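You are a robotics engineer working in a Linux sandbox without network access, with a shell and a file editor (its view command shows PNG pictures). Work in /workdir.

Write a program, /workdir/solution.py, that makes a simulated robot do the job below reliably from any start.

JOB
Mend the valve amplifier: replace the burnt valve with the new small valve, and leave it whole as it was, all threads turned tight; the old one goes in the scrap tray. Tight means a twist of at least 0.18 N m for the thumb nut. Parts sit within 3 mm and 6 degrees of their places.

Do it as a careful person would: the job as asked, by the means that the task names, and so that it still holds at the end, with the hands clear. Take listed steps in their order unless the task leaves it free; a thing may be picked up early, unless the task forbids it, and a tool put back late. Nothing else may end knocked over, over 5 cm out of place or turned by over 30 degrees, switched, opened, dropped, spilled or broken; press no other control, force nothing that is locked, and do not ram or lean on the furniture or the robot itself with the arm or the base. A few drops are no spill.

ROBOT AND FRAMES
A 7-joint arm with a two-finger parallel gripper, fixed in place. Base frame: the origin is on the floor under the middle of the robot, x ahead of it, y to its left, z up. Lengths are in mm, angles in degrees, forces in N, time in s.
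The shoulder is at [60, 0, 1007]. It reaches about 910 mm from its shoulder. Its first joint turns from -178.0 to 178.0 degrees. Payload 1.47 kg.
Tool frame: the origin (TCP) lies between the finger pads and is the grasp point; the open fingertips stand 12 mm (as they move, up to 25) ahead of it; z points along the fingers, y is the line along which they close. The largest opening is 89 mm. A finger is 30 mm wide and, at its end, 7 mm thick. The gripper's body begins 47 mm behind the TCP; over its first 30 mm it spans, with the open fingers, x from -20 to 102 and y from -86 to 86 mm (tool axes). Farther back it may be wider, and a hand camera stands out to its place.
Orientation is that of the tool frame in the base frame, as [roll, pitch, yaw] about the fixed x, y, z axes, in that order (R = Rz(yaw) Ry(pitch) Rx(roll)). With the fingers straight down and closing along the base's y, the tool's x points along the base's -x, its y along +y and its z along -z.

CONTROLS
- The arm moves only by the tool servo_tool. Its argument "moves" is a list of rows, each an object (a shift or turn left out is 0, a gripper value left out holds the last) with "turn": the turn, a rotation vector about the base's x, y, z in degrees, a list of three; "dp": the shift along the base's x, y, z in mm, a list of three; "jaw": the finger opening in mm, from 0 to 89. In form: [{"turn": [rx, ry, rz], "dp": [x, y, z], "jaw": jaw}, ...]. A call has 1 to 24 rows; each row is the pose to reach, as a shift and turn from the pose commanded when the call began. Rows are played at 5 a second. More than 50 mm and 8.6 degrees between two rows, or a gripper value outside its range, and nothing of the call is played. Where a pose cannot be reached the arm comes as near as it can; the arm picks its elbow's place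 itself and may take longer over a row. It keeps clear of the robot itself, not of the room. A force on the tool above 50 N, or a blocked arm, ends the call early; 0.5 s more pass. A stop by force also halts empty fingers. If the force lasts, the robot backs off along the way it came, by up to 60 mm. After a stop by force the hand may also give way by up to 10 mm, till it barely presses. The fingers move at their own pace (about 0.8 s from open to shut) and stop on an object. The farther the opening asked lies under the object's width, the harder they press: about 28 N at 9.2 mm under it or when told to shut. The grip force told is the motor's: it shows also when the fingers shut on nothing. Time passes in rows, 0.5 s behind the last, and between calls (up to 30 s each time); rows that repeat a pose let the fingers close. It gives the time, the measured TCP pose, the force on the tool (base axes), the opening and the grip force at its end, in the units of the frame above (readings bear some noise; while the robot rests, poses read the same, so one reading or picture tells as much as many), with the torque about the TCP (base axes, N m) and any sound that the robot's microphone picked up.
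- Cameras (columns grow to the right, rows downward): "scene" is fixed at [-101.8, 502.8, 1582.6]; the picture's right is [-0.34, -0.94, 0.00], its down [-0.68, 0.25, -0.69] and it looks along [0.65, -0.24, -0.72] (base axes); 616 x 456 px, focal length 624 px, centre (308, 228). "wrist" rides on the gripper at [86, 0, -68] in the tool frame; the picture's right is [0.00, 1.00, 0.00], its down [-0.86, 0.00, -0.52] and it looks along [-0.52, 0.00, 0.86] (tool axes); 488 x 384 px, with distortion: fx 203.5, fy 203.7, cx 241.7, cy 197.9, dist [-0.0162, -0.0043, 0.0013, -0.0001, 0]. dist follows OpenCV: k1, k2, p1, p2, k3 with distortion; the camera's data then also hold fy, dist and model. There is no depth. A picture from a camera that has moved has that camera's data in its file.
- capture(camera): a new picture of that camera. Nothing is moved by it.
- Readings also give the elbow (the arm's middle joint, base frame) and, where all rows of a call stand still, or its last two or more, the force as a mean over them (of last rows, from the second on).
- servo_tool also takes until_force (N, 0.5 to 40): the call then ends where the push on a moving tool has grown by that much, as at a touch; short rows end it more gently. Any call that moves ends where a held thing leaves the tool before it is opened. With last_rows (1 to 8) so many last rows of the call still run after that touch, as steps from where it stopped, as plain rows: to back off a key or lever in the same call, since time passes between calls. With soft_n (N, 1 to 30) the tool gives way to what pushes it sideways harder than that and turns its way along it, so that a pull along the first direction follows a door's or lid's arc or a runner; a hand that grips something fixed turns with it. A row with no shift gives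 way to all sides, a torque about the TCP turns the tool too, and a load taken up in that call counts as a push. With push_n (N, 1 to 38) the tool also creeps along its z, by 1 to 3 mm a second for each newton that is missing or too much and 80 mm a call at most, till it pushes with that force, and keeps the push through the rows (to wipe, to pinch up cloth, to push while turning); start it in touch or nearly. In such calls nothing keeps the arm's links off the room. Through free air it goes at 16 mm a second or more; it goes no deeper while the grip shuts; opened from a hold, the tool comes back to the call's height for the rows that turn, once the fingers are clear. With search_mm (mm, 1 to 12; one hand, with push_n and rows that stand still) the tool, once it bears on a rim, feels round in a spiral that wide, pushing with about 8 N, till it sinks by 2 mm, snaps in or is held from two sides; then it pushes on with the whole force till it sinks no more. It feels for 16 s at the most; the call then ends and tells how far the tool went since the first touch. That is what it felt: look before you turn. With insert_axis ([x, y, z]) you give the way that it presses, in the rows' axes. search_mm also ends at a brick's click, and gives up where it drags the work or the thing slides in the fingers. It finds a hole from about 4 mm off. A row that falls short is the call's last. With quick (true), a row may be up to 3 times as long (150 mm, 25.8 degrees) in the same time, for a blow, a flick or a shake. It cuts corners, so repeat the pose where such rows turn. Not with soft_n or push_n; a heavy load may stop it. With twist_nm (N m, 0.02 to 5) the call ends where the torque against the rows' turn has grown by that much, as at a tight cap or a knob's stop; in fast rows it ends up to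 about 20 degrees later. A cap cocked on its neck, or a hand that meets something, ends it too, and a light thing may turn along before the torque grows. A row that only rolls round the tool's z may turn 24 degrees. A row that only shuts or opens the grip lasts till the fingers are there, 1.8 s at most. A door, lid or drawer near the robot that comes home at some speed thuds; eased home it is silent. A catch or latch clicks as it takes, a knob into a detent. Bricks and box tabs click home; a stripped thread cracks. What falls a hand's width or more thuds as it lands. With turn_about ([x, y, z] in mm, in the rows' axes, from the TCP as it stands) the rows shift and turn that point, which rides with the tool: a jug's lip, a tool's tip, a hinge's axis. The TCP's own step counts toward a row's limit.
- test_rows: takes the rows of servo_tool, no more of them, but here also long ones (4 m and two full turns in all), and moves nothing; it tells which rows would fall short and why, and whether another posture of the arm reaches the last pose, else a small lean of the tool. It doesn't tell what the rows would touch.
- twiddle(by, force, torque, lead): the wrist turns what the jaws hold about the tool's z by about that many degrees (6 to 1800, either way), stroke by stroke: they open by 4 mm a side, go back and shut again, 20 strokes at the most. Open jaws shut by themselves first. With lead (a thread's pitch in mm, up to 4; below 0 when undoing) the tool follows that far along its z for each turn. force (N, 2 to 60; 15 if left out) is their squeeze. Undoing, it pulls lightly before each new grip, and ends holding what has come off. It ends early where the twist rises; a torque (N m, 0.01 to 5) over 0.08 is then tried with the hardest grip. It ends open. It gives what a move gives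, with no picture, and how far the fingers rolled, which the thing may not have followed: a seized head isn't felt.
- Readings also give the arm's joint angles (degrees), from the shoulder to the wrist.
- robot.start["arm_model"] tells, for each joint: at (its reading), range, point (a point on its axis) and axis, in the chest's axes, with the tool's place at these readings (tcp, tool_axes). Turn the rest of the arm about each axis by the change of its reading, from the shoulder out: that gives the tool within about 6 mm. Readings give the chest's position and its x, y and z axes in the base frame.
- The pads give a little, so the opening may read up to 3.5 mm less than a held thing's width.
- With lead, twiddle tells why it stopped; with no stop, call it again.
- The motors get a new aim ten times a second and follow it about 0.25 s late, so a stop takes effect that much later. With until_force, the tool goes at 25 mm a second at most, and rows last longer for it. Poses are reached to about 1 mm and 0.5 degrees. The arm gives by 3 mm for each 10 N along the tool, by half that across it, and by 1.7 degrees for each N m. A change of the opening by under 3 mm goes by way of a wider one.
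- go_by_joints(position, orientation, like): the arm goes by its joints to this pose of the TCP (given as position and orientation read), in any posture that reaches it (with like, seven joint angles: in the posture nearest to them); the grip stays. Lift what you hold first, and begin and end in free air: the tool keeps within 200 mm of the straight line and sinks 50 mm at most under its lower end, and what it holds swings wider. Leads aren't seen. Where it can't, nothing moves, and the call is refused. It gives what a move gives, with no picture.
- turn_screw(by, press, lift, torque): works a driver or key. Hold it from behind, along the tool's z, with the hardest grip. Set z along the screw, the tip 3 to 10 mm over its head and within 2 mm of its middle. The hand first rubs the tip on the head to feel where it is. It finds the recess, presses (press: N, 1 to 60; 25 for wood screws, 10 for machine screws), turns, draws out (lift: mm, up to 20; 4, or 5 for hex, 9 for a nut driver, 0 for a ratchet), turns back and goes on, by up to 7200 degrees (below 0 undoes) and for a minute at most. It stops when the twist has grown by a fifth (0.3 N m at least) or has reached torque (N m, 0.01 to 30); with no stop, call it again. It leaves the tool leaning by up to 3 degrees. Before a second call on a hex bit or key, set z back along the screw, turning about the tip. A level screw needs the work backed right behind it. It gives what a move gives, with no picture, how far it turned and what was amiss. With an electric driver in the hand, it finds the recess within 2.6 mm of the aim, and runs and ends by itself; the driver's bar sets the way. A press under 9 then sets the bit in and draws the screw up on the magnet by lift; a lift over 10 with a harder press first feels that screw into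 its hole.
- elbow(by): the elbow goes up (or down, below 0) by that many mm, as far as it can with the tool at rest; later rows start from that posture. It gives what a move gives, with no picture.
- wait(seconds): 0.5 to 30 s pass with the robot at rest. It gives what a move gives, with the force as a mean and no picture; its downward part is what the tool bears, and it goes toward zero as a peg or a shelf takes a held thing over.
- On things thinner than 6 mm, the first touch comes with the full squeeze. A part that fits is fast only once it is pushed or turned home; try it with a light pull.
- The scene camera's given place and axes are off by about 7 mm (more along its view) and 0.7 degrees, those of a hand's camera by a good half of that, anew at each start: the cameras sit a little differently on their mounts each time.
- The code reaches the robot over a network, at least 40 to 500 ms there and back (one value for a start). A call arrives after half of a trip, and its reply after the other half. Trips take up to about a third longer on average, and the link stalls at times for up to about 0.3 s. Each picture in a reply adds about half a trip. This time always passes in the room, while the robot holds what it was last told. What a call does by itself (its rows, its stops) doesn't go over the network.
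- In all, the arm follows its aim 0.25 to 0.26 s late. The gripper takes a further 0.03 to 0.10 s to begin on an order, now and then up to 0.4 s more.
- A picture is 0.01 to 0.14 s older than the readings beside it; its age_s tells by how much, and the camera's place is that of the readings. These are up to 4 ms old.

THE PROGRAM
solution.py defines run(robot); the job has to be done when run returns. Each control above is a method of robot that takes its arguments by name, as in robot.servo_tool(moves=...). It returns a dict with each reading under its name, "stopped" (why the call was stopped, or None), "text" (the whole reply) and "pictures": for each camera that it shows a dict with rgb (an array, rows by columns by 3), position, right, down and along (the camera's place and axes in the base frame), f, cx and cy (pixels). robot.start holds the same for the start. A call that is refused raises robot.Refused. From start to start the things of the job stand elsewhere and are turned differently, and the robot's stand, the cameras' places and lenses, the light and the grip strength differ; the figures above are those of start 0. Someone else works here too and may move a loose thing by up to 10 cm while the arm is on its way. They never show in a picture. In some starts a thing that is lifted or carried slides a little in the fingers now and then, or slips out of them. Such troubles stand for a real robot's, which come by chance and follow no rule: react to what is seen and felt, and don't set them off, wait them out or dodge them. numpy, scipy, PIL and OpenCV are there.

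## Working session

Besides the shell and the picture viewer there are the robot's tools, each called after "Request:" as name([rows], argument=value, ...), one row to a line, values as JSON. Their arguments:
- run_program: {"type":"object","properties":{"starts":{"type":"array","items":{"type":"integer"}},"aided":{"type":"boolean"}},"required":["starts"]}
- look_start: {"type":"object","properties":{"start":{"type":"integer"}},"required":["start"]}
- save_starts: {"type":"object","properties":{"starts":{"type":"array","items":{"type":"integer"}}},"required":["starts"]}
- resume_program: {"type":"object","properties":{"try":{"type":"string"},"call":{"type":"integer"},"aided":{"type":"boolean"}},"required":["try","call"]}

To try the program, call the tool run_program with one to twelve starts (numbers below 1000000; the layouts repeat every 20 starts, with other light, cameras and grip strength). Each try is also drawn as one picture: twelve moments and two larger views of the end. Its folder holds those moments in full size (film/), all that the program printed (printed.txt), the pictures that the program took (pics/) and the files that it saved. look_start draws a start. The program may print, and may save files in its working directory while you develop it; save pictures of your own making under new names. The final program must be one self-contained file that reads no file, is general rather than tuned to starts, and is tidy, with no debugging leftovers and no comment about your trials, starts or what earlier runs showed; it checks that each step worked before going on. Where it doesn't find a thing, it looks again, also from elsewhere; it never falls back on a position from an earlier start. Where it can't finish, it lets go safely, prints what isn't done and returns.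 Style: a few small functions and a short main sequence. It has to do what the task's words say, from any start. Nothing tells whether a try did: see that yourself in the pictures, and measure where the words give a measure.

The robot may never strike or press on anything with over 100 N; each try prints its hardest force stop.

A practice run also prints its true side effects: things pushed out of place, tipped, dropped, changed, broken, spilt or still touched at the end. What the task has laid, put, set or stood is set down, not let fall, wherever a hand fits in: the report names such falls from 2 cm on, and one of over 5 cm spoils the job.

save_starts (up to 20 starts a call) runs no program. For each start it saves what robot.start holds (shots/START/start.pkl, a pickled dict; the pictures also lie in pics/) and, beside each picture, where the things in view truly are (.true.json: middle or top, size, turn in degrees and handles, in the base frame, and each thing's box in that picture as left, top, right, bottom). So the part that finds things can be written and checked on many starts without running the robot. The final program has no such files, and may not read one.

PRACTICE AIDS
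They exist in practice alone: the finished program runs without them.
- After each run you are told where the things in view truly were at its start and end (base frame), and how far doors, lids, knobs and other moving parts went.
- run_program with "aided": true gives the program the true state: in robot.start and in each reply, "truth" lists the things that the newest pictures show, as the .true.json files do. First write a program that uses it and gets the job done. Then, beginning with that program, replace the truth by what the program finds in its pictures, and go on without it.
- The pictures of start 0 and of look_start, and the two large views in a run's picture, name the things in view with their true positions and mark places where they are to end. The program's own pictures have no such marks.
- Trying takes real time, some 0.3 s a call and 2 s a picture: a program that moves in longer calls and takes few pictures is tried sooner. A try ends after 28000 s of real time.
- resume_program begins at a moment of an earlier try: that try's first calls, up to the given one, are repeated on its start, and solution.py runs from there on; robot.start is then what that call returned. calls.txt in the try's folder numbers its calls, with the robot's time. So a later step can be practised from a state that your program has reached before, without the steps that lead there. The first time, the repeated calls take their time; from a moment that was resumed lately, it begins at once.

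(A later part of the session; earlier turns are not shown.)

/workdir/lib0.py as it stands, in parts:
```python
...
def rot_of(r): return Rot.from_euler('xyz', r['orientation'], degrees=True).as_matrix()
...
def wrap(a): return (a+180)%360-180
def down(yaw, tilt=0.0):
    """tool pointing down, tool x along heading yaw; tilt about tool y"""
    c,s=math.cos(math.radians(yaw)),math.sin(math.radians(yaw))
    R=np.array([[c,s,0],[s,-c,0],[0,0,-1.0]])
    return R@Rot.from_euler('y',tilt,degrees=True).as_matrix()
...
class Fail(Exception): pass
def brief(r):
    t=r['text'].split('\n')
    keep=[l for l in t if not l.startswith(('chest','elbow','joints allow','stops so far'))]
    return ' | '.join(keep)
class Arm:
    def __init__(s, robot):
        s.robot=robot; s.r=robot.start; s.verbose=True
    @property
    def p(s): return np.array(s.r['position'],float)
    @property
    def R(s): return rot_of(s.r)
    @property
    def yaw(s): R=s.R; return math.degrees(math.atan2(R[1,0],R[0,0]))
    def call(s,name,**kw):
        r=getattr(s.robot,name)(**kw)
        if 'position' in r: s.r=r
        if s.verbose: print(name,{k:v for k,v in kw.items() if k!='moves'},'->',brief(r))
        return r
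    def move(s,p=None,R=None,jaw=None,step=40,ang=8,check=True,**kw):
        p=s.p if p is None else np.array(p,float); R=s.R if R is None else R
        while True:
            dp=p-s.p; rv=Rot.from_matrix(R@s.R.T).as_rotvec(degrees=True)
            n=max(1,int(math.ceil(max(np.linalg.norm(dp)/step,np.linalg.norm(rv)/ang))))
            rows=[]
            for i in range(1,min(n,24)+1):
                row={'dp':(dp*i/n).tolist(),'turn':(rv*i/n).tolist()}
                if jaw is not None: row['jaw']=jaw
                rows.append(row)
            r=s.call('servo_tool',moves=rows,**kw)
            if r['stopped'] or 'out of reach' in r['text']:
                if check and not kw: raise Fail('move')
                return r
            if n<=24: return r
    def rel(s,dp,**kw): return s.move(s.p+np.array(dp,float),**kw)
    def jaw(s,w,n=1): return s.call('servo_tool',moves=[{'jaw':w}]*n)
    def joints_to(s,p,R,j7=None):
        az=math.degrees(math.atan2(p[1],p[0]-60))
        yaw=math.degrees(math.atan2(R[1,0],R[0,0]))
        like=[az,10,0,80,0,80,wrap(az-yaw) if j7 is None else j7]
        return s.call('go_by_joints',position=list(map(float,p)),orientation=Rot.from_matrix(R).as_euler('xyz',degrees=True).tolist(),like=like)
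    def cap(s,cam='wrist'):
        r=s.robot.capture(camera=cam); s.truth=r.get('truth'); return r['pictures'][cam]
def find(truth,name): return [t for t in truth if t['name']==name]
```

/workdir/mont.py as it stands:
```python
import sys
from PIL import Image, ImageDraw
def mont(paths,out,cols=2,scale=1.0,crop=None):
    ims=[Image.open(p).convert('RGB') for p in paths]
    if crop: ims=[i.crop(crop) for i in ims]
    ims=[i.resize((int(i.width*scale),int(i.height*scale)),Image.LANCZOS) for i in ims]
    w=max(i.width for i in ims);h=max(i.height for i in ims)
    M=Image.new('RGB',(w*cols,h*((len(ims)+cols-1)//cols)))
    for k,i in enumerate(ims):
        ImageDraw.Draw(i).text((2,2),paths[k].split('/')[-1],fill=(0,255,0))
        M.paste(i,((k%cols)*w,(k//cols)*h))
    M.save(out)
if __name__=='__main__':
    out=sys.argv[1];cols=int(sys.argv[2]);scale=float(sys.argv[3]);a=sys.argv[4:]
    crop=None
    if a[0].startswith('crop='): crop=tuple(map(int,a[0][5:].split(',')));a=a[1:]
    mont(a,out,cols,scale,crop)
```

View /workdir/view/l0.png

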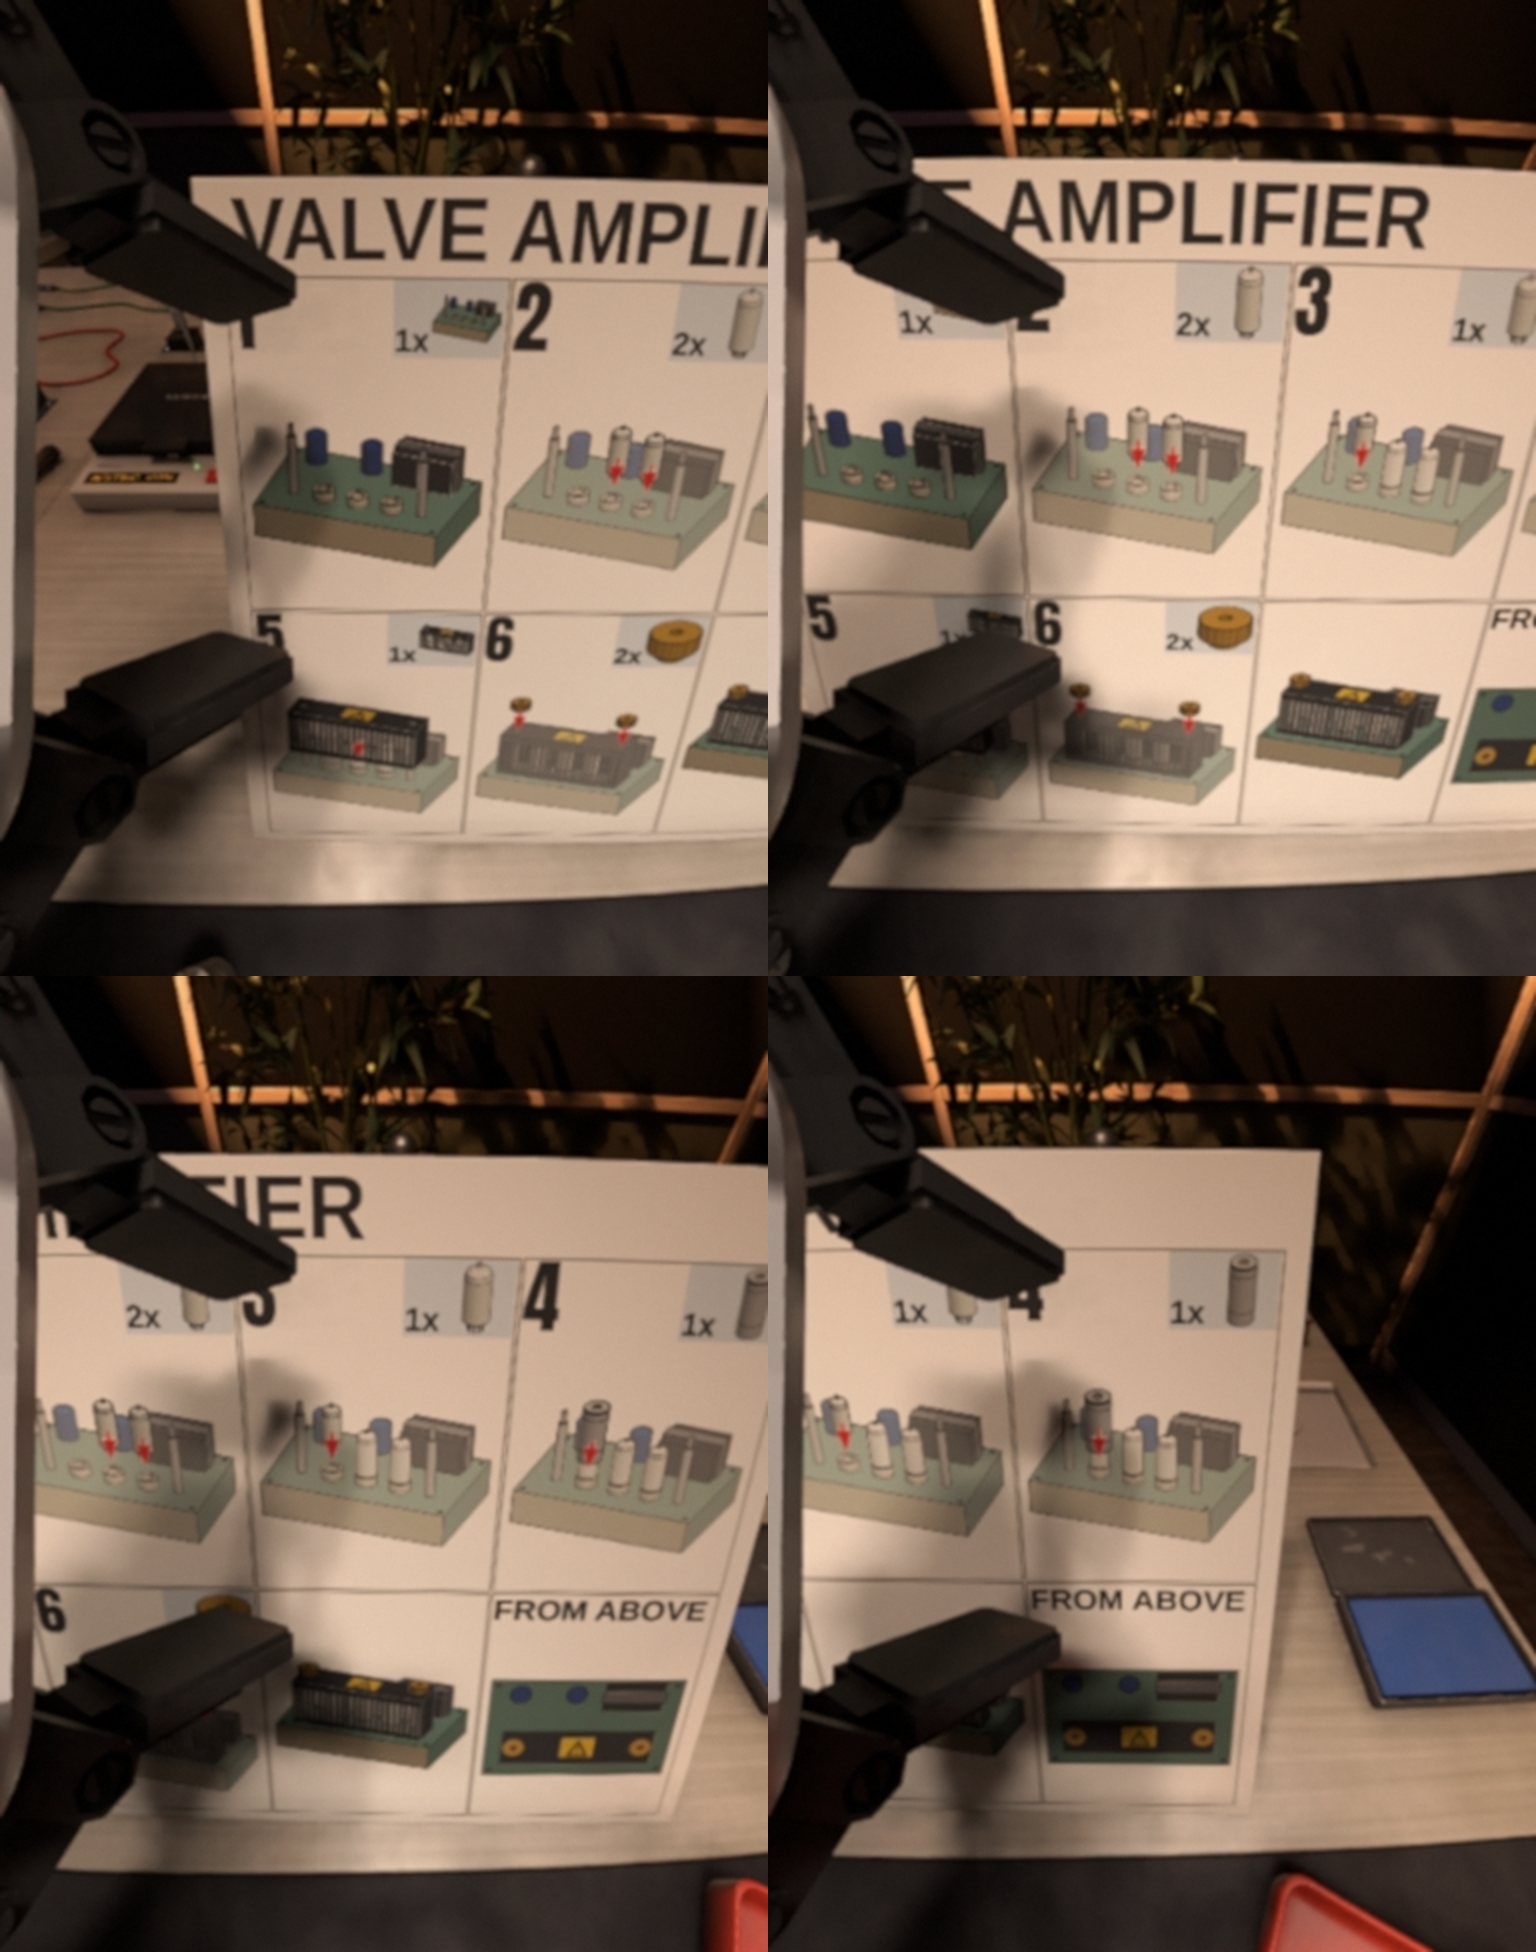

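View /workdir/view/l1.png

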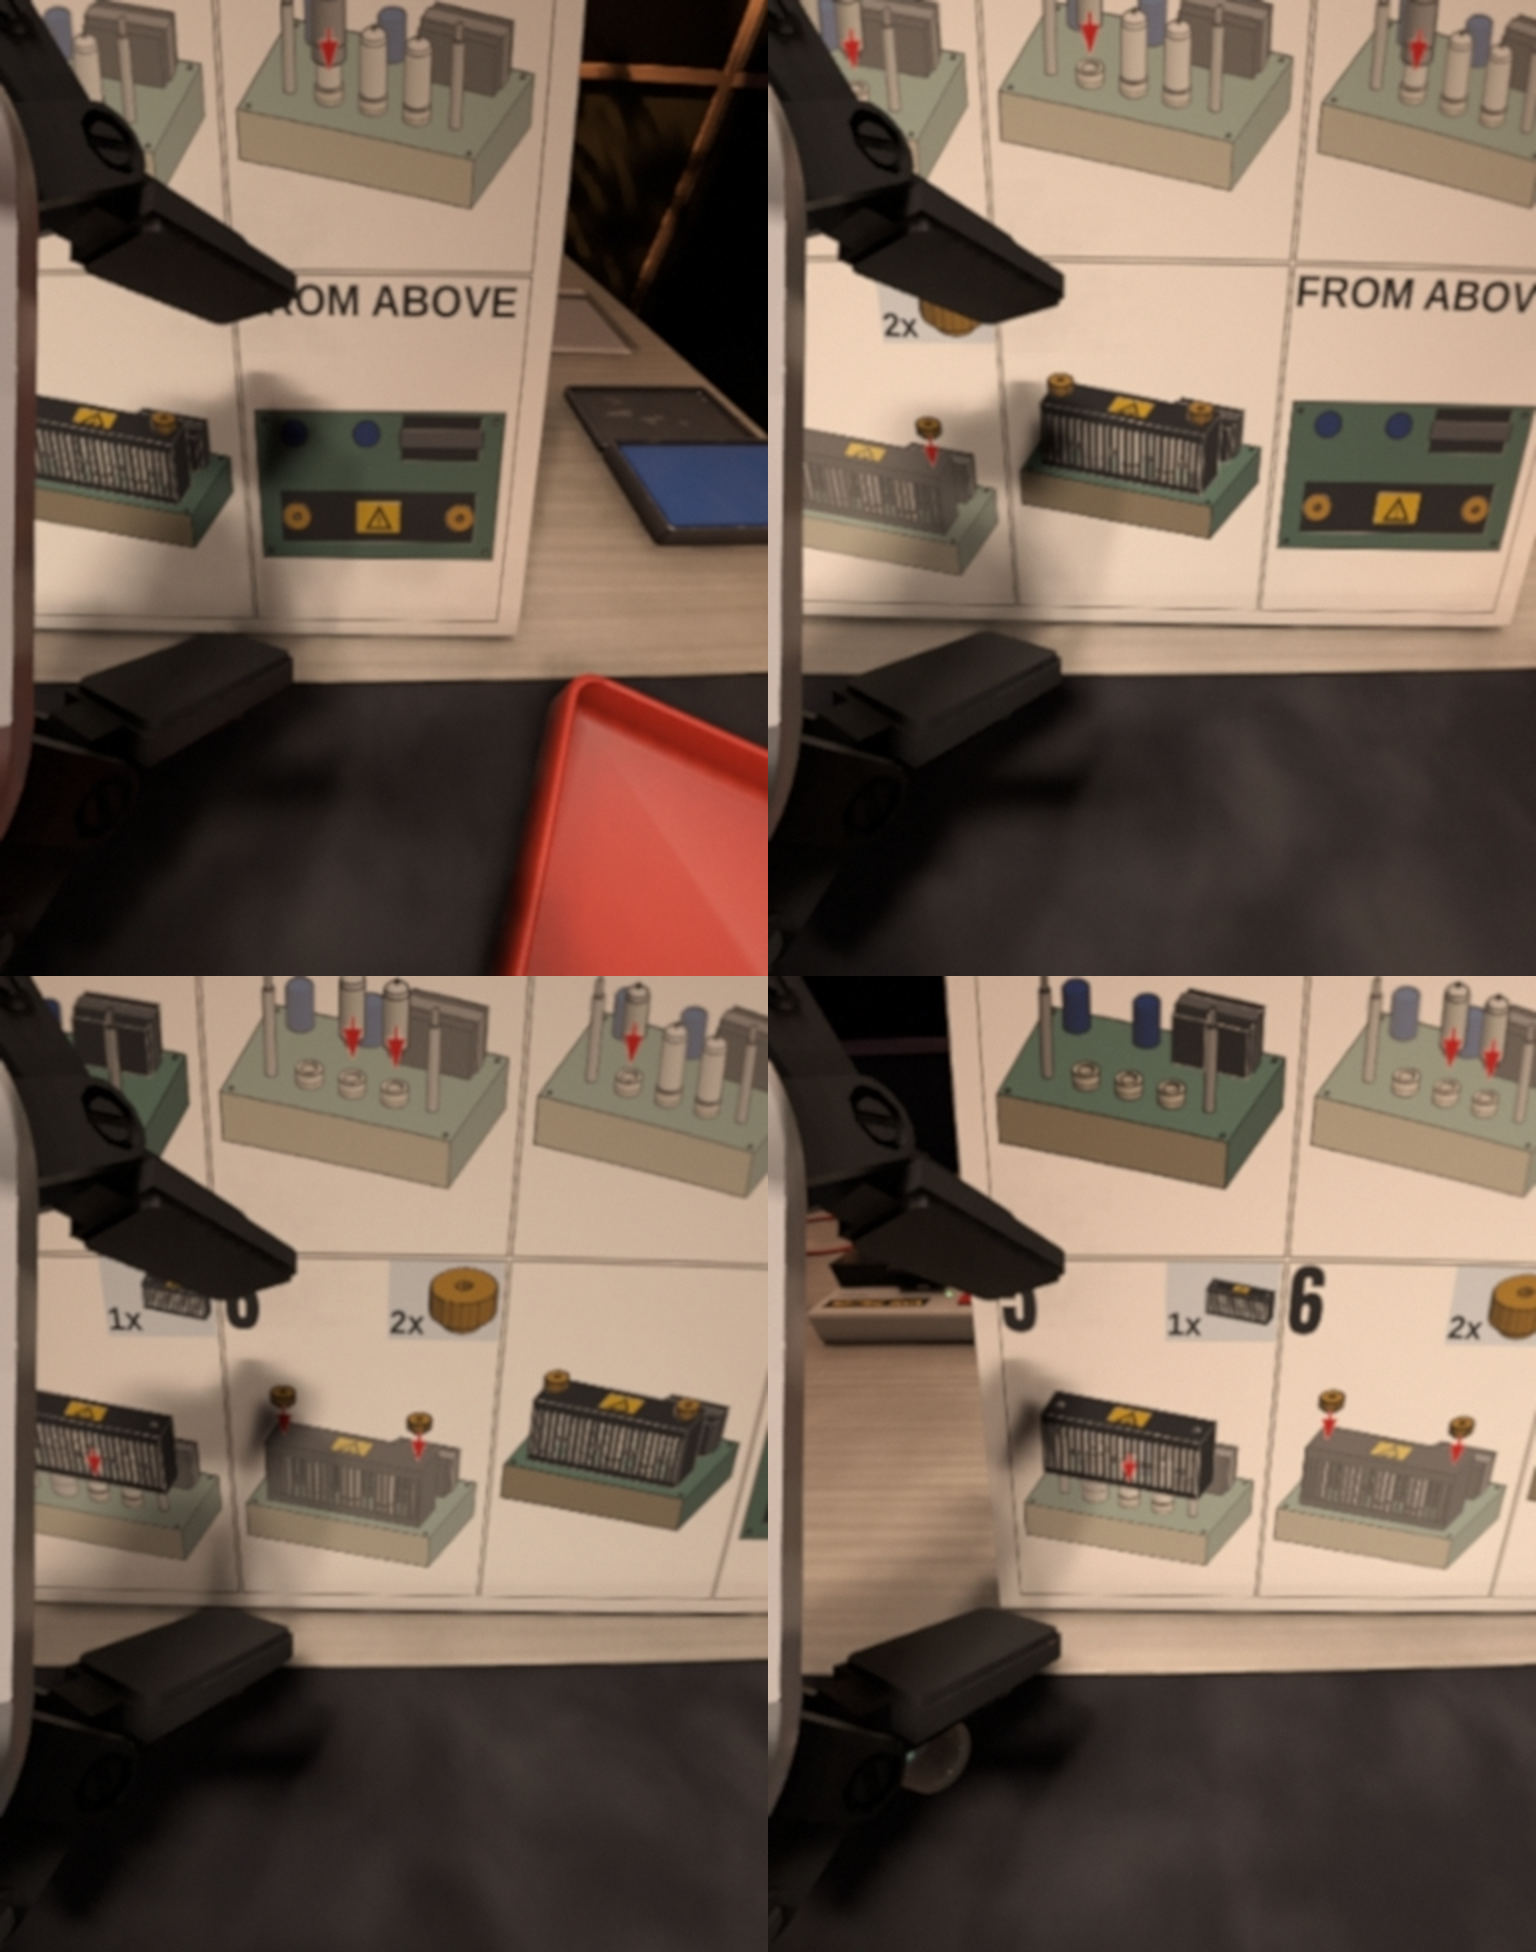

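```bash
cd /workdir; python3 - <<'EOF'
s=open('lib0.py').read()
i=s.index('class Arm:'); j=s.index('def find(')
new='''class Arm:
    def __init__(s, robot):
        s.robot=robot; s.r=robot.start; s.verbose=True
        if 'position' not in s.r: s.r=robot.wait(seconds=0.5)
        s.sync()
    def sync(s): s.cp=s.p; s.cR=s.R
    @property
    def p(s): return np.array(s.r['position'],float)
    @property
    def R(s): return rot_of(s.r)
    @property
    def yaw(s): R=s.R; return math.degrees(math.atan2(R[1,0],R[0,0]))
    def call(s,name,**kw):
        r=getattr(s.robot,name)(**kw)
        if 'position' in r: s.r=r
        if s.verbose: print(name,{k:v for k,v in kw.items() if k!='moves'},'->',brief(r))
        if name in('twiddle','go_by_joints') : s.sync()
        return r
    def move(s,p=None,R=None,jaw=None,step=40,ang=8,hold=1,**kw):
        p=s.cp if p is None else np.array(p,float); R=s.cR if R is None else R
        if s.verbose: print('  move to',p.round(1),'jaw',jaw)
        while True:
            dp=p-s.cp; rv=Rot.from_matrix(R@s.cR.T).as_rotvec(degrees=True)
            n=max(1,int(math.ceil(max(np.linalg.norm(dp)/step,np.linalg.norm(rv)/ang))))
            fr=([i/n for i in range(1,n+1)]+[1]*hold)
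            last=len(fr)<=24
            fr=fr[:24]
            rows=[]
            for f in fr:
                row={'dp':(dp*f).tolist(),'turn':(rv*f).tolist()}
                if jaw is not None: row['jaw']=jaw
                rows.append(row)
            r=s.call('servo_tool',moves=rows,**kw)
            if r['stopped'] or 'out of reach' in r['text'] or 'now the measured' in r['text']:
                s.sync()
                if not kw: raise Fail('move')
                return r
            s.cp=s.cp+dp*fr[-1]; s.cR=Rot.from_rotvec(rv*fr[-1],degrees=True).as_matrix()@s.cR
            if 'push_n' in kw or 'soft_n' in kw: s.sync()
            if last or fr[-1]==1: return r
    def rel(s,dp,**kw): return s.move(s.cp+np.array(dp,float),**kw)
    def jaw(s,w,n=1): return s.call('servo_tool',moves=[{'jaw':w}]*n)
    def joints_to(s,p,R,j7=None):
        az=math.degrees(math.atan2(p[1],p[0]-60))
        yaw=math.degrees(math.atan2(R[1,0],R[0,0]))
        like=[az,10,0,80,0,80,wrap(az-yaw) if j7 is None else j7]
        r=s.call('go_by_joints',position=list(map(float,p)),orientation=Rot.from_matrix(R).as_euler('xyz',degrees=True).tolist(),like=like)
        s.cp=np.array(p,float); s.cR=R
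        return r
    def cap(s,cam='wrist'):
        r=s.robot.capture(camera=cam); s.truth=r.get('truth'); return r['pictures'][cam]
'''
open('lib0.py','w').write(s[:i]+new+s[j:])
EOF
cat lib0.py > solution.py; cat >> solution.py <<'EOF'
def run(robot):
    a=Arm(robot)
    a.joints_to([400,330,1100],down(-46))
    a.call('wait',seconds=1)
    a.move([270,480,1000],down(134-90))
    for w in (89,60,50,35,26,20,0):
        a.move([270,480,782],jaw=w,hold=4)
        a.move([270,480,750],step=2,until_force=3)
        a.call('wait',seconds=0.5)
        a.rel([0,0,10])
    a.move([270,480,860],jaw=89)
    for yaw in (44,89,134,179):
        a.move([365,520,860],down(yaw))
        a.move([365,520,808],down(yaw))
        a.cap()
        a.move([365,520,860],down(yaw)) if False else None
        break
    a.move([365,520,960])
    a.move([432,435,960],down(44),jaw=40)
    a.move([432,435,902],step=15)
    a.cap()
    a.call('twiddle',by=-1800,lead=-1.0,force=20)
    a.cap()
    a.call('wait',seconds=1)
EOF
python3 - <<'EOF'
s=open('/workdir/solution.py').read()
s=s.replace("(44,89,134,179)","(134,)")
open('/workdir/solution.py','w').write(s)
EOF
```

```text
(no output)
```

Request:
run_program(starts=[0], aided=true)

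```text
start 0: the program ran to its end; ended at 137 s after 42 calls; force stops 0; side effects: none; picture: runs/005_start0/film.png
truly, at the start (base frame, mm): valve amplifier middle [506.0, 400.0, 819.0], turned -46.0 degrees; valve cage middle [485.0, 380.0, 838.0], turned -46.0 degrees; tall valve middle [485.0, 380.0, 838.0], turned -46.0 degrees; tall valve middle [513.0, 352.0, 838.0], turned -46.0 degrees; small valve middle [365.0, 520.0, 777.0], turned -57.0 degrees; shield can middle [458.0, 409.0, 833.0], turned -46.0 degrees; thumb nut middle [432.0, 435.0, 884.0], turned -46.0 degrees; thumb nut middle [538.0, 326.0, 884.0], turned -46.0 degrees; scrap top [749.0, 307.0, 754.0], turned -53.0 degrees
truly, at the end (base frame, mm): valve amplifier middle [506.0, 400.0, 819.0], turned -46.0 degrees; valve cage middle [485.0, 380.0, 838.0], turned -46.0 degrees; tall valve middle [485.0, 380.0, 838.0], turned -46.0 degrees; tall valve middle [513.0, 352.0, 838.0], turned -46.0 degrees; small valve middle [365.0, 520.0, 777.0], turned -57.0 degrees; shield can middle [458.0, 409.0, 833.0], turned -46.0 degrees; thumb nut middle [432.0, 435.0, 886.0], turned 145.0 degrees; thumb nut middle [538.0, 326.0, 884.0], turned -46.0 degrees; valve holder middle [416.0, 560.0, 762.0], turned -54.0 degrees; amplifier leaflet middle [625.0, 611.0, 883.0], turned -40.0 degrees; scrap tray middle [749.0, 307.0, 764.0], turned -53.0 degrees
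 [55.0, 25.7, 11.9, 116.1, -8.2, 38.7, 28.0]
  move to [270. 480. 860.] jaw 89
servo_tool {} -> t: 57.9 | position: [269.9, 479.7, 859.3] | orientation: [180.0, -0.3, 44.1] | wrist_force: [-0.2, 0.6, 0.1] | ft_torque: [0.01, 0.01, -0.01] | gripper_width: 88.6 | finger_force: 0.0 | joint angles: [53.7, 17.7, 13.6, 113.6, -5.6, 49.1, 26.2]
  move to [365. 520. 860.] jaw None
servo_tool {} -> t: 61.3 | position: [364.6, 520.8, 859.7] | orientation: [179.9, 0.1, 133.9] | wrist_force: [-0.9, 0.4, -0.1] | ft_torque: [-0.02, 0.02, 0.01] | gripper_width: 88.6 | finger_force: 0.1 | joint angles: [39.5, 34.1, 25.5, 91.3, -16.6, 58.3, -64.0]
  move to [365. 520. 808.] jaw None
servo_tool {} -> t: 62.8 | position: [365.6, 519.8, 808.4] | orientation: [179.9, 0.1, 133.8] | wrist_force: [0.0, 0.2, 0.0] | ft_torque: [0.0, 0.01, -0.02] | gripper_width: 88.6 | finger_force: 0.1 | joint angles: [40.1, 38.3, 24.0, 93.5, -18.9, 52.1, -62.6]
  move to [365. 520. 960.] jaw None
servo_tool {} -> t: 65.0 | position: [364.2, 518.7, 960.6] | orientation: [179.8, 0.1, 133.8] | wrist_force: [0.3, 0.0, -0.1] | ft_torque: [0.0, -0.01, 0.01] | gripper_width: 88.6 | finger_force: 0.1 | joint angles: [38.7, 28.5, 27.8, 82.9, -13.7, 71.7, -65.9]
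  move to [432. 435. 960.] jaw 40
servo_tool {} -> t: 68.3 | position: [432.1, 434.1, 960.8] | orientation: [179.9, 0.0, 43.7] | wrist_force: [-0.1, -1.2, -0.5] | ft_torque: [0.03, -0.02, -0.01] | gripper_width: 39.6 | finger_force: 0.1 | joint angles: [38.6, 20.4, 13.0, 92.1, -4.9, 68.1, 8.9]
  move to [432. 435. 902.] jaw None
servo_tool {} -> t: 70.1 | position: [432.1, 434.4, 901.3] | orientation: [179.9, 0.1, 43.7] | wrist_force: [-0.3, -0.5, 0.8] | ft_torque: [-0.02, -0.01, 0.03] | gripper_width: 39.6 | finger_force: 0.1 | joint angles: [38.6, 23.4, 12.7, 97.8, -5.9, 59.6, 9.5]
twiddle {'by': -1800, 'lead': -1.0, 'force': 20} -> t: 134.9 | position: [432.2, 434.5, 904.0] | orientation: [-179.6, 0.5, -126.0] | wrist_force: [0.1, 0.0, 0.2] | mean force: [-0.19, -0.09, -0.05] | ft_torque: [-0.03, 0.01, 0.01] | gripper_width: 38.6 | finger_force: 0.0 | joint angles: [10.3, 30.6, 47.8, 97.4, -25.5, 62.9, -168.1] | fingers rolled: -910.0 | strokes: 6
wait {'seconds': 1} -> t: 137.1 | position: [432.2, 434.6, 904.0] | orientation: [-179.6, 0.5, -126.0] | wrist_force: [0.1, 0.5, 0.7] | mean force: [0.0, -0.19, -0.02] | ft_torque: [0.0, 0.02, 0.02] | gripper_width: 38.6 | finger_force: 0.1 | joint angles: [10.3, 30.6, 47.8, 97.4, -25.5, 62.9, -168.1]
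```

```bash
cd /workdir; cut -c1-330 runs/005_start0/printed.txt | sed 's/| joint angles.*\]//' | head -70; cat runs/005_start0/calls.txt | tail -8; ls runs/005_start0/pics; python3 mont.py view/a.png 2 1.6 $(ls runs/005_start0/pics/*wrist.png | tail -3)
```

```text
go_by_joints {'position': [400.0, 330.0, 1100.0], 'orientation': [180.0, 0.0, -46.0], 'like': [44.14490260373328, 10, 0, 80, 0, 80, 90.14490260373327]} -> t: 5.4 | position: [400.5, 330.5, 1099.7] | orientation: [179.9, -0.1, -46.0] | wrist_force: [0.1, -0.1, -0.3] | ft_torque: [0.0, 0.0, 0.0] | gripper_width: 88.8 | finger_forc
wait {'seconds': 1} -> t: 7.2 | position: [400.4, 330.5, 1099.9] | orientation: [179.9, -0.1, -46.0] | wrist_force: [0.2, -0.1, 0.1] | mean force: [-0.05, 0.08, -0.17] | ft_torque: [-0.03, 0.04, 0.02] | gripper_width: 88.8 | finger_force: 0.1 
  move to [ 270.  480. 1000.] jaw None
servo_tool {} -> t: 10.6 | position: [269.9, 480.3, 999.7] | orientation: [179.8, -0.1, 43.8] | wrist_force: [-0.1, -0.2, -1.6] | ft_torque: [-0.02, 0.0, 0.0] | gripper_width: 88.8 | finger_force: 0.0 
  move to [270. 480. 782.] jaw 89
servo_tool {} -> t: 13.4 | position: [269.5, 479.8, 782.1] | orientation: [180.0, -0.2, 44.2] | wrist_force: [0.2, 0.0, 0.0] | mean force: [0.18, 0.21, -0.26] | ft_torque: [-0.03, -0.02, 0.0] | gripper_width: 88.8 | finger_force: 0.0 
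  move to [270. 480. 750.] jaw None
servo_tool {'until_force': 3} -> t: 16.4 | position: [269.4, 480.2, 762.3] | orientation: [180.0, -0.1, 44.2] | wrist_force: [1.0, 0.0, -0.9] | ft_torque: [0.01, -0.04, 0.03] | gripper_width: 88.8 | finger_force: 0.0  | stopped in row 11: the force on the tool changed by
wait {'seconds': 0.5} -> t: 17.7 | position: [269.5, 480.3, 762.4] | orientation: [180.0, -0.2, 44.2] | wrist_force: [0.3, -0.5, 0.1] | mean force: [0.0, -0.12, -0.02] | ft_torque: [0.03, -0.03, 0.0] | gripper_width: 88.8 | finger_force: 0.0 
  move to [269.4 480.2 772.3] jaw None
servo_tool {} -> t: 18.9 | position: [270.2, 479.4, 771.8] | orientation: [180.0, -0.2, 44.1] | wrist_force: [-0.1, 0.8, -0.2] | ft_torque: [-0.02, 0.0, 0.02] | gripper_width: 88.8 | finger_force: 0.2 
  move to [270. 480. 782.] jaw 60
servo_tool {} -> t: 20.7 | position: [270.8, 480.3, 781.5] | orientation: [180.0, -0.2, 44.2] | wrist_force: [0.3, 0.2, 0.1] | mean force: [0.22, -0.21, 0.12] | ft_torque: [0.0, 0.0, 0.0] | gripper_width: 60.2 | finger_force: 0.1 
  move to [270. 480. 750.] jaw None
servo_tool {'until_force': 3} -> t: 23.0 | position: [271.0, 479.8, 771.2] | orientation: [180.0, -0.1, 44.2] | wrist_force: [0.1, 0.2, 0.4] | ft_torque: [0.01, -0.01, -0.01] | gripper_width: 60.2 | finger_force: 0.1  | stopped in row 7: the force on the tool changed by 
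wait {'seconds': 0.5} -> t: 24.3 | position: [271.0, 479.8, 771.2] | orientation: [180.0, -0.1, 44.1] | wrist_force: [0.4, -0.4, 0.7] | mean force: [-0.16, 0.06, 0.23] | ft_torque: [-0.03, 0.05, 0.0] | gripper_width: 60.2 | finger_force: 0.0 
  move to [271.  479.8 781.2] jaw None
servo_tool {} -> t: 25.5 | position: [270.9, 479.4, 780.6] | orientation: [180.0, -0.1, 44.1] | wrist_force: [0.4, 0.0, -0.2] | ft_torque: [-0.01, 0.02, 0.03] | gripper_width: 60.2 | finger_force: 0.0 
  move to [270. 480. 782.] jaw 50
servo_tool {} -> t: 27.3 | position: [270.2, 479.8, 781.8] | orientation: [180.0, -0.1, 44.1] | wrist_force: [-0.1, 0.1, 0.1] | mean force: [-0.07, 0.14, -0.02] | ft_torque: [-0.02, -0.01, 0.0] | gripper_width: 49.9 | finger_force: 0.1 
  move to [270. 480. 750.] jaw None
servo_tool {'until_force': 3} -> t: 29.4 | position: [269.9, 480.1, 773.1] | orientation: [180.0, -0.1, 44.2] | wrist_force: [-0.2, -0.1, 0.6] | ft_torque: [-0.02, -0.02, -0.02] | gripper_width: 49.9 | finger_force: 0.1  | stopped in row 6: the force on the tool changed 
wait {'seconds': 0.5} -> t: 30.6 | position: [269.9, 480.2, 773.1] | orientation: [180.0, -0.1, 44.2] | wrist_force: [-0.2, 0.3, -0.3] | mean force: [-0.18, -0.24, -0.07] | ft_torque: [0.03, -0.01, 0.01] | gripper_width: 49.9 | finger_force: 0.0 
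  move to [269.9 480.1 783.1] jaw None
servo_tool {} -> t: 31.9 | position: [269.6, 479.0, 782.1] | orientation: [180.0, -0.2, 44.1] | wrist_force: [-0.4, -0.6, 1.0] | ft_torque: [-0.03, 0.0, 0.02] | gripper_width: 49.9 | finger_force: 0.2 
  move to [270. 480. 782.] jaw 35
servo_tool {} -> t: 33.6 | position: [270.0, 480.1, 780.9] | orientation: [180.0, -0.1, 44.1] | wrist_force: [0.2, 0.4, -1.2] | mean force: [-0.16, -0.2, -0.03] | ft_torque: [0.01, -0.01, 0.01] | gripper_width: 34.9 | finger_force: 0.0 
  move to [270. 480. 750.] jaw None
servo_tool {'until_force': 3} -> t: 35.5 | position: [270.2, 480.5, 774.5] | orientation: [180.0, -0.1, 44.2] | wrist_force: [0.5, 0.3, 0.6] | ft_torque: [0.02, -0.01, -0.02] | gripper_width: 34.9 | finger_force: 0.1  | stopped in row 5: the force on the tool changed by 
wait {'seconds': 0.5} -> t: 36.8 | position: [270.2, 480.5, 774.5] | orientation: [180.0, -0.1, 44.2] | wrist_force: [0.1, -0.3, 0.1] | mean force: [0.25, 0.1, 0.19] | ft_torque: [0.01, -0.03, 0.0] | gripper_width: 34.9 | finger_force: 0.1 
  move to [270.2 480.5 784.5] jaw None
servo_tool {} -> t: 38.0 | position: [269.4, 480.3, 784.7] | orientation: [180.0, -0.2, 44.1] | wrist_force: [0.0, 0.6, -0.2] | ft_torque: [-0.01, 0.01, -0.02] | gripper_width: 34.9 | finger_force: 0.2 
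  move to [270. 480. 782.] jaw 26
servo_tool {} -> t: 39.8 | position: [269.0, 479.4, 782.2] | orientation: [180.0, -0.2, 44.1] | wrist_force: [0.8, 0.3, 0.3] | mean force: [-0.03, 0.03, -0.1] | ft_torque: [0.01, -0.02, -0.02] | gripper_width: 26.1 | finger_force: 0.0 
  move to [270. 480. 750.] jaw None
servo_tool {'until_force': 3} -> t: 41.5 | position: [269.8, 479.4, 775.1] | orientation: [180.0, -0.1, 44.1] | wrist_force: [-1.0, 1.0, 0.4] | ft_torque: [0.0, -0.02, 0.01] | gripper_width: 26.1 | finger_force: 0.1  | stopped in row 5: the force on the tool changed by a
wait {'seconds': 0.5} -> t: 42.8 | position: [269.9, 479.4, 775.2] | orientation: [180.0, -0.1, 44.1] | wrist_force: [1.3, -1.4, 1.0] | mean force: [-0.2, -0.14, 0.24] | ft_torque: [0.02, 0.03, -0.01] | gripper_width: 26.1 | finger_force: 0.0 
  move to [269.8 479.4 785.1] jaw None
servo_tool {} -> t: 44.0 | position: [270.2, 480.3, 785.4] | orientation: [180.0, -0.2, 44.1] | wrist_force: [0.8, 1.1, 0.0] | ft_torque: [0.0, 0.0, -0.04] | gripper_width: 26.1 | finger_force: 0.0 
  move to [270. 480. 782.] jaw 20
servo_tool {} -> t: 45.8 | position: [270.1, 480.0, 783.0] | orientation: [180.0, -0.2, 44.1] | wrist_force: [-0.1, 0.6, -0.4] | mean force: [0.09, 0.28, 0.06] | ft_torque: [0.01, 0.03, -0.02] | gripper_width: 20.0 | finger_force: 0.1 
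  move to [270. 480. 750.] jaw None
servo_tool {'until_force': 3} -> t: 47.6 | position: [270.0, 480.0, 775.3] | orientation: [180.0, -0.1, 44.1] | wrist_force: [-0.5, -0.4, 1.0] | ft_torque: [-0.01, 0.01, -0.02] | gripper_width: 20.0 | finger_force: 0.0  | stopped in row 5: the force on the tool changed b
wait {'seconds': 0.5} -> t: 48.9 | position: [269.9, 479.9, 775.3] | orientation: [180.0, -0.2, 44.1] | wrist_force: [-0.1, -0.4, 0.7] | mean force: [-0.25, 0.04, 0.33] | ft_torque: [-0.01, -0.01, 0.0] | gripper_width: 20.0 | finger_force: 0.1 
  move to [270.  480.  785.3] jaw None
servo_tool {} -> t: 50.2 | position: [268.8, 479.6, 784.9] | orientation: [180.0, -0.2, 44.1] | wrist_force: [0.6, 0.4, -0.1] | ft_torque: [-0.03, -0.02, 0.01] | gripper_width: 20.0 | finger_force: 0.1 
  move to [270. 480. 782.] jaw 0
servo_tool {} -> t: 52.0 | position: [270.2, 479.2, 782.0] | orientation: [180.0, -0.2, 44.1] | wrist_force: [-0.2, -0.4, -0.3] | mean force: [-0.02, -0.27, -0.29] | ft_torque: [0.0, 0.02, 0.0] | gripper_width: 0.2 | finger_force: 22.6 
  move to [270. 480. 750.] jaw None
servo_tool {'until_force': 3} -> t: 54.0 | position: [270.0, 480.0, 774.4] | orientation: [180.0, -0.1, 44.1] | wrist_force: [0.0, -0.1, 1.1] | ft_torque: [0.01, -0.03, -0.01] | gripper_width: 0.2 | finger_force: 22.6  | stopped in row 6: the force on the tool changed by
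wait {'seconds': 0.5} -> t: 55.2 | position: [269.9, 480.0, 774.4] | orientation: [180.0, -0.2, 44.1] | wrist_force: [0.1, -0.4, -0.2] | mean force: [0.13, 0.44, 0.17] | ft_torque: [0.04, 0.01, -0.01] | gripper_width: 0.2 | finger_force: 23.2 
  move to [270.  480.  784.4] jaw None
servo_tool {} -> t: 56.5 | position: [269.6, 479.3, 783.7] | orientation: [180.0, -0.2, 44.1] | wrist_force: [-0.2, 0.3, 0.4] | ft_torque: [-0.01, 0.01, 0.0] | gripper_width: 0.2 | finger_force: 22.6 
  move to [270. 480. 860.] jaw 89
servo_tool {} -> t: 57.9 | position: [269.9, 479.7, 859.3] | orientation: [180.0, -0.3, 44.1] | wrist_force: [-0.2, 0.6, 0.1] | ft_torque: [0.01, 0.01, -0.01] | gripper_width: 88.6 | finger_force: 0.0 
  move to [365. 520. 860.] jaw None
servo_tool {} -> t: 61.3 | position: [364.6, 520.8, 859.7] | orientation: [179.9, 0.1, 133.9] | wrist_force: [-0.9, 0.4, -0.1] | ft_torque: [-0.02, 0.02, 0.01] | gripper_width: 88.6 | finger_force: 0.1 
  move to [365. 520. 808.] jaw None
servo_tool {} -> t: 62.8 | position: [365.6, 519.8, 808.4] | orientation: [179.9, 0.1, 133.8] | wrist_force: [0.0, 0.2, 0.0] | ft_torque: [0.0, 0.01, -0.02] | gripper_width: 88.6 | finger_force: 0.1 
  move to [365. 520. 960.] jaw None
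servo_tool {} -> t: 65.0 | position: [364.2, 518.7, 960.6] | orientation: [179.8, 0.1, 133.8] | wrist_force: [0.3, 0.0, -0.1] | ft_torque: [0.0, -0.01, 0.01] | gripper_width: 88.6 | finger_force: 0.1 
  move to [432. 435. 960.] jaw 40
servo_tool {} -> t: 68.3 | position: [432.1, 434.1, 960.8] | orientation: [179.9, 0.0, 43.7] | wrist_force: [-0.1, -1.2, -0.5] | ft_torque: [0.03, -0.02, -0.01] | gripper_width: 39.6 | finger_force: 0.1 
  move to [432. 435. 902.] jaw None
servo_tool {} -> t: 70.1 | position: [432.1, 434.4, 901.3] | orientation: [179.9, 0.1, 43.7] | wrist_force: [-0.3, -0.5, 0.8] | ft_torque: [-0.02, -0.01, 0.03] | gripper_width: 39.6 | finger_force: 0.1 
twiddle {'by': -1800, 'lead': -1.0, 'force': 20} -> t: 134.9 | position: [432.2, 434.5, 904.0] | orientation: [-179.6, 0.5, -126.0] | wrist_force: [0.1, 0.0, 0.2] | mean force: [-0.19, -0.09, -0.05] | ft_torque: [-0.03, 0.01, 0.01] | gripper_width: 38.6 | finger_force: 0.0 | joint angles: [10.3, 30.6, 47.8, 97.4, -25.5, 62.9, -1
wait {'seconds': 1} -> t: 137.1 | position: [432.2, 434.6, 904.0] | orientation: [-179.6, 0.5, -126.0] | wrist_force: [0.1, 0.5, 0.7] | mean force: [0.0, -0.19, -0.02] | ft_torque: [0.0, 0.02, 0.02] | gripper_width: 38.6 | finger_force: 0.1 
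35 63.0 s capture
36 65.0 s servo_tool
37 68.3 s servo_tool
38 70.1 s servo_tool
39 70.4 s capture
40 134.9 s twiddle
41 135.1 s capture
42 137.1 s wait
000_scene.json
000_scene.png
000_wrist.json
000_wrist.png
045_wrist.json
045_wrist.png
050_wrist.json
050_wrist.png
053_wrist.json
053_wrist.png
```

View /workdir/view/a.png

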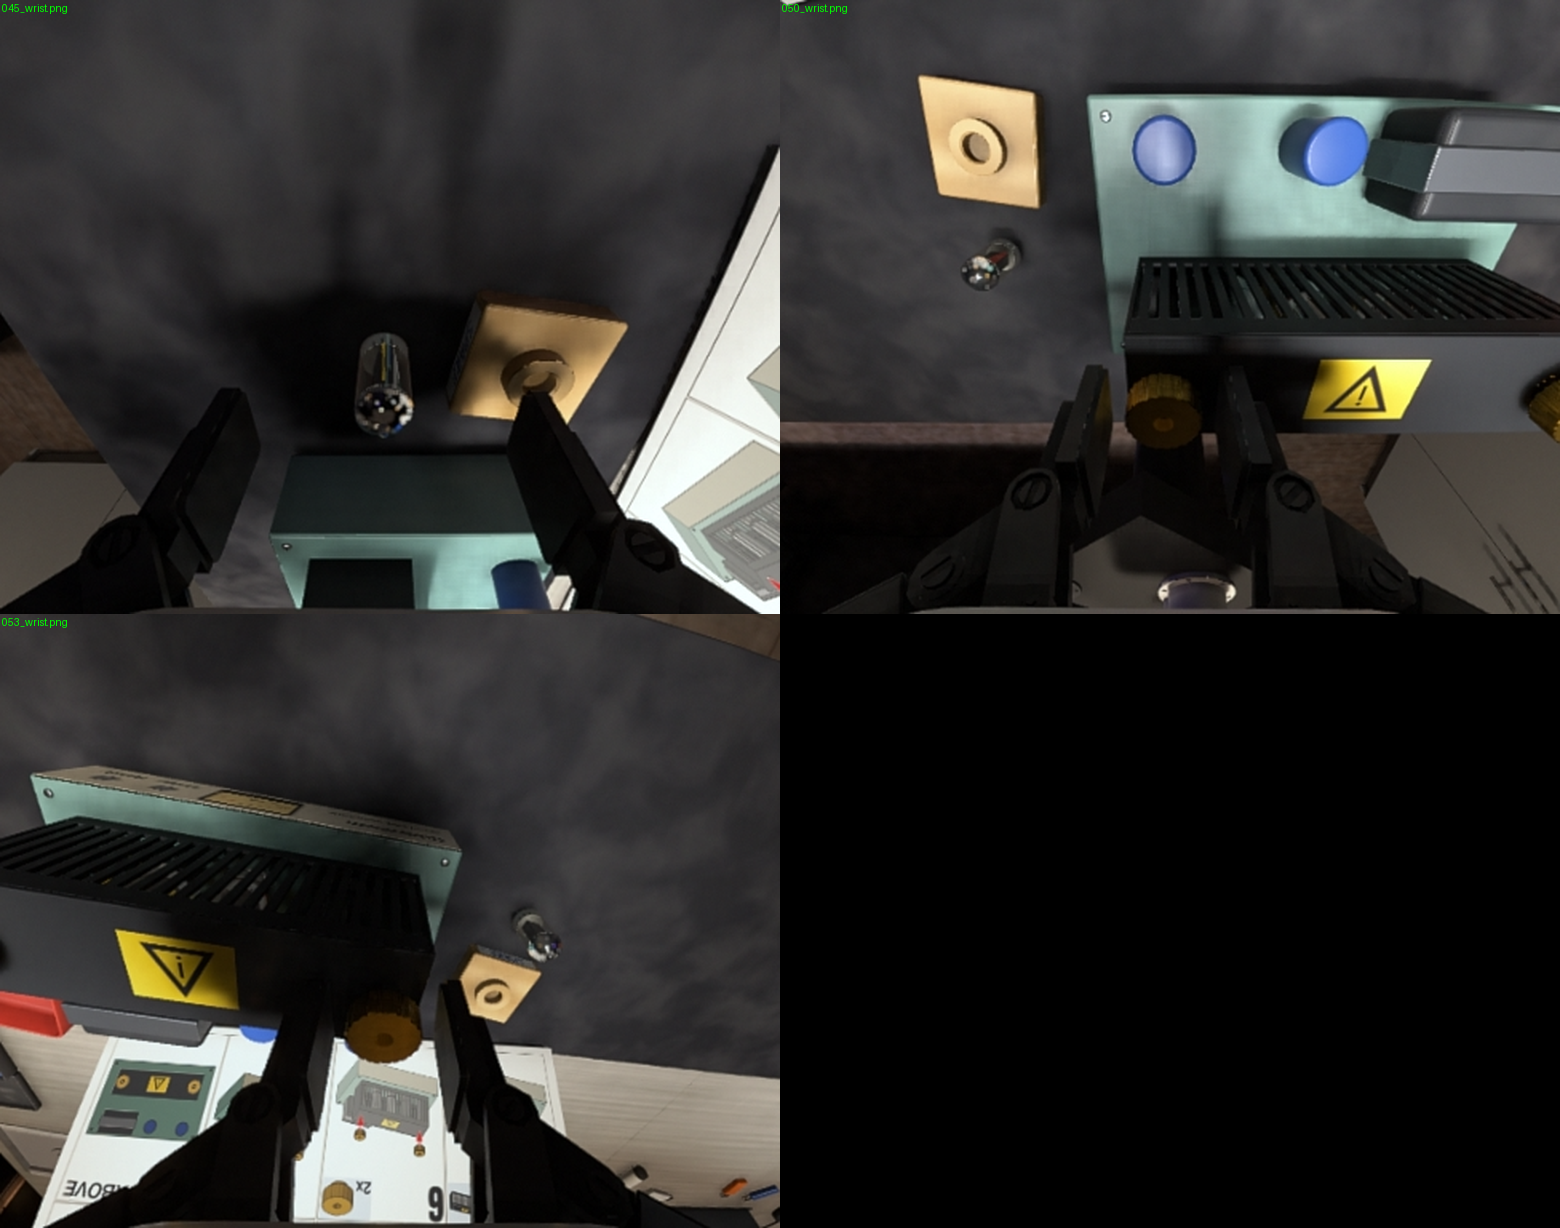

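```bash
cd /workdir; cat lib0.py > solution.py; cat >> solution.py <<'EOF'
def run(robot):
    a=Arm(robot)
    for k in range(4):
        r=a.call('twiddle',by=-1800,lead=-1.0,force=20)
        a.cap(); print([t for t in a.truth if 'nut' in t['name']])
        if r['stopped'] or r['finger_force']>3: break
    print(r['text'])
    print({k:v for k,v in r.items() if k not in('text','truth')})
EOF
```

```text
(no output)
```

Request:
resume_program(try="runs/005_start0", call=42, aided=true)

```text
start 0: the program ran to its end; ended at 282 s after 4 calls; force stops 0; side effects: none; picture: runs/006_start0/film.png
truly, at the start (base frame, mm): valve amplifier middle [506.0, 400.0, 819.0], turned -46.0 degrees; valve cage middle [485.0, 380.0, 838.0], turned -46.0 degrees; tall valve middle [485.0, 380.0, 838.0], turned -46.0 degrees; tall valve middle [513.0, 352.0, 838.0], turned -46.0 degrees; small valve middle [365.0, 520.0, 777.0], turned -57.0 degrees; shield can middle [458.0, 409.0, 833.0], turned -46.0 degrees; thumb nut middle [432.0, 435.0, 884.0], turned -46.0 degrees; thumb nut middle [538.0, 326.0, 884.0], turned -46.0 degrees; scrap top [749.0, 307.0, 754.0], turned -53.0 degrees
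truly, at the end (base frame, mm): valve amplifier middle [506.0, 400.0, 819.0], turned -46.0 degrees; valve cage middle [485.0, 380.0, 838.0], turned -46.0 degrees; tall valve middle [485.0, 380.0, 838.0], turned -46.0 degrees; small valve middle [365.0, 520.0, 777.0], turned -57.0 degrees; shield can middle [458.0, 409.0, 833.0], turned -46.0 degrees; thumb nut middle [432.0, 435.0, 890.0], turned 141.0 degrees; thumb nut middle [538.0, 326.0, 884.0], turned -46.0 degrees; valve holder middle [416.0, 560.0, 762.0], turned -54.0 degrees; amplifier leaflet middle [625.0, 611.0, 883.0], turned -40.0 degrees; scrap tray middle [749.0, 307.0, 764.0], turned -53.0 degrees
twiddle {'by': -1800, 'lead': -1.0, 'force': 20} -> t: 208.2 | position: [433.1, 435.2, 906.8] | orientation: [179.5, 0.5, -125.9] | wrist_force: [0.4, 0.0, -0.4] | mean force: [0.34, 0.1, 0.13] | ft_torque: [0.02, -0.05, 0.03] | gripper_width: 38.8 | finger_force: 0.0 | joint angles: [9.0, 31.2, 49.3, 96.8, -25.5, 63.5, -168.4] | fingers rolled: -900.0 | strokes: 6
[{'name': 'thumb nut', 'centre': [432.0, 435.0, 889.0], 'size': [26.0, 26.0, 16.0], 'yaw': -36.0, 'tilt': 0, 'foot_top_z': [881.0, 897.0]}, {'name': 'thumb nut', 'centre': [538.0, 326.0, 884.0], 'size': [26.0, 26.0, 16.0], 'yaw': -46.0, 'tilt': 0, 'foot_top_z': [876.0, 892.0]}]
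twiddle {'by': -1800, 'lead': -1.0, 'force': 20} -> t: 281.5 | position: [432.6, 434.6, 913.3] | orientation: [-179.6, -0.6, 50.4] | wrist_force: [0.2, 0.0, 0.0] | mean force: [0.14, -0.01, -0.03] | ft_torque: [-0.03, -0.02, 0.0] | gripper_width: 38.8 | finger_force: 0.0 | joint angles: [32.5, 22.9, 19.7, 97.5, -8.2, 60.5, 4.3] | fingers rolled: -583.0 | strokes: 7 | stopped: it turns too hard, or the strokes slip, at about 0.42 N m
[{'name': 'thumb nut', 'centre': [432.0, 435.0, 890.0], 'size': [26.0, 26.0, 16.0], 'yaw': 141.0, 'tilt': 0, 'foot_top_z': [882.0, 898.0]}, {'name': 'thumb nut', 'centre': [538.0, 326.0, 884.0], 'size': [26.0, 26.0, 16.0], 'yaw': -46.0, 'tilt': 0, 'foot_top_z': [876.0, 892.0]}]
t: 281.5
position: [432.6, 434.6, 913.3]
orientation: [-179.6, -0.6, 50.4]
wrist_force: [0.2, 0.0, 0.0]
mean force: [0.14, -0.01, -0.03]
ft_torque: [-0.03, -0.02, 0.0]
gripper_width: 38.8
finger_force: 0.0
joint angles: [32.5, 22.9, 19.7, 97.5, -8.2, 60.5, 4.3]
elbow: [183.3, 104.2, 1254.6]
chest position: [-0.0, 0.0, 1007.0]
chest axes: [[1.0, 0.0, 0.0], [0.0, 1.0, 0.0], [0.0, 0.0, 1.0]]
fingers rolled: -583.0
strokes: 7
stopped: it turns too hard, or the strokes slip, at about 0.42 N m
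{'stopped': 'it turns too hard, or the strokes slip, at about 0.42 N m', 't': 281.5, 'position': [432.6, 434.6, 913.3], 'orientation': [-179.6, -0.6, 50.4], 'wrist_force': [0.2, 0.0, 0.0], 'mean force': [0.14, -0.01, -0.03], 'ft_torque': [-0.03, -0.02, 0.0], 'gripper_width': 38.8, 'finger_force': 0.0, 'joint angles': [32.5, 22.9, 19.7, 97.5, -8.2, 60.5, 4.3], 'elbow': [183.3, 104.2, 1254.6], 'chest position': [-0.0, 0.0, 1007.0], 'chest axes': [[1.0, 0.0, 0.0], [0.0, 1.0, 0.0], [0.0, 0.0, 1.0]], 'fingers rolled': -583.0, 'strokes': 7, 'pictures': {}}
```

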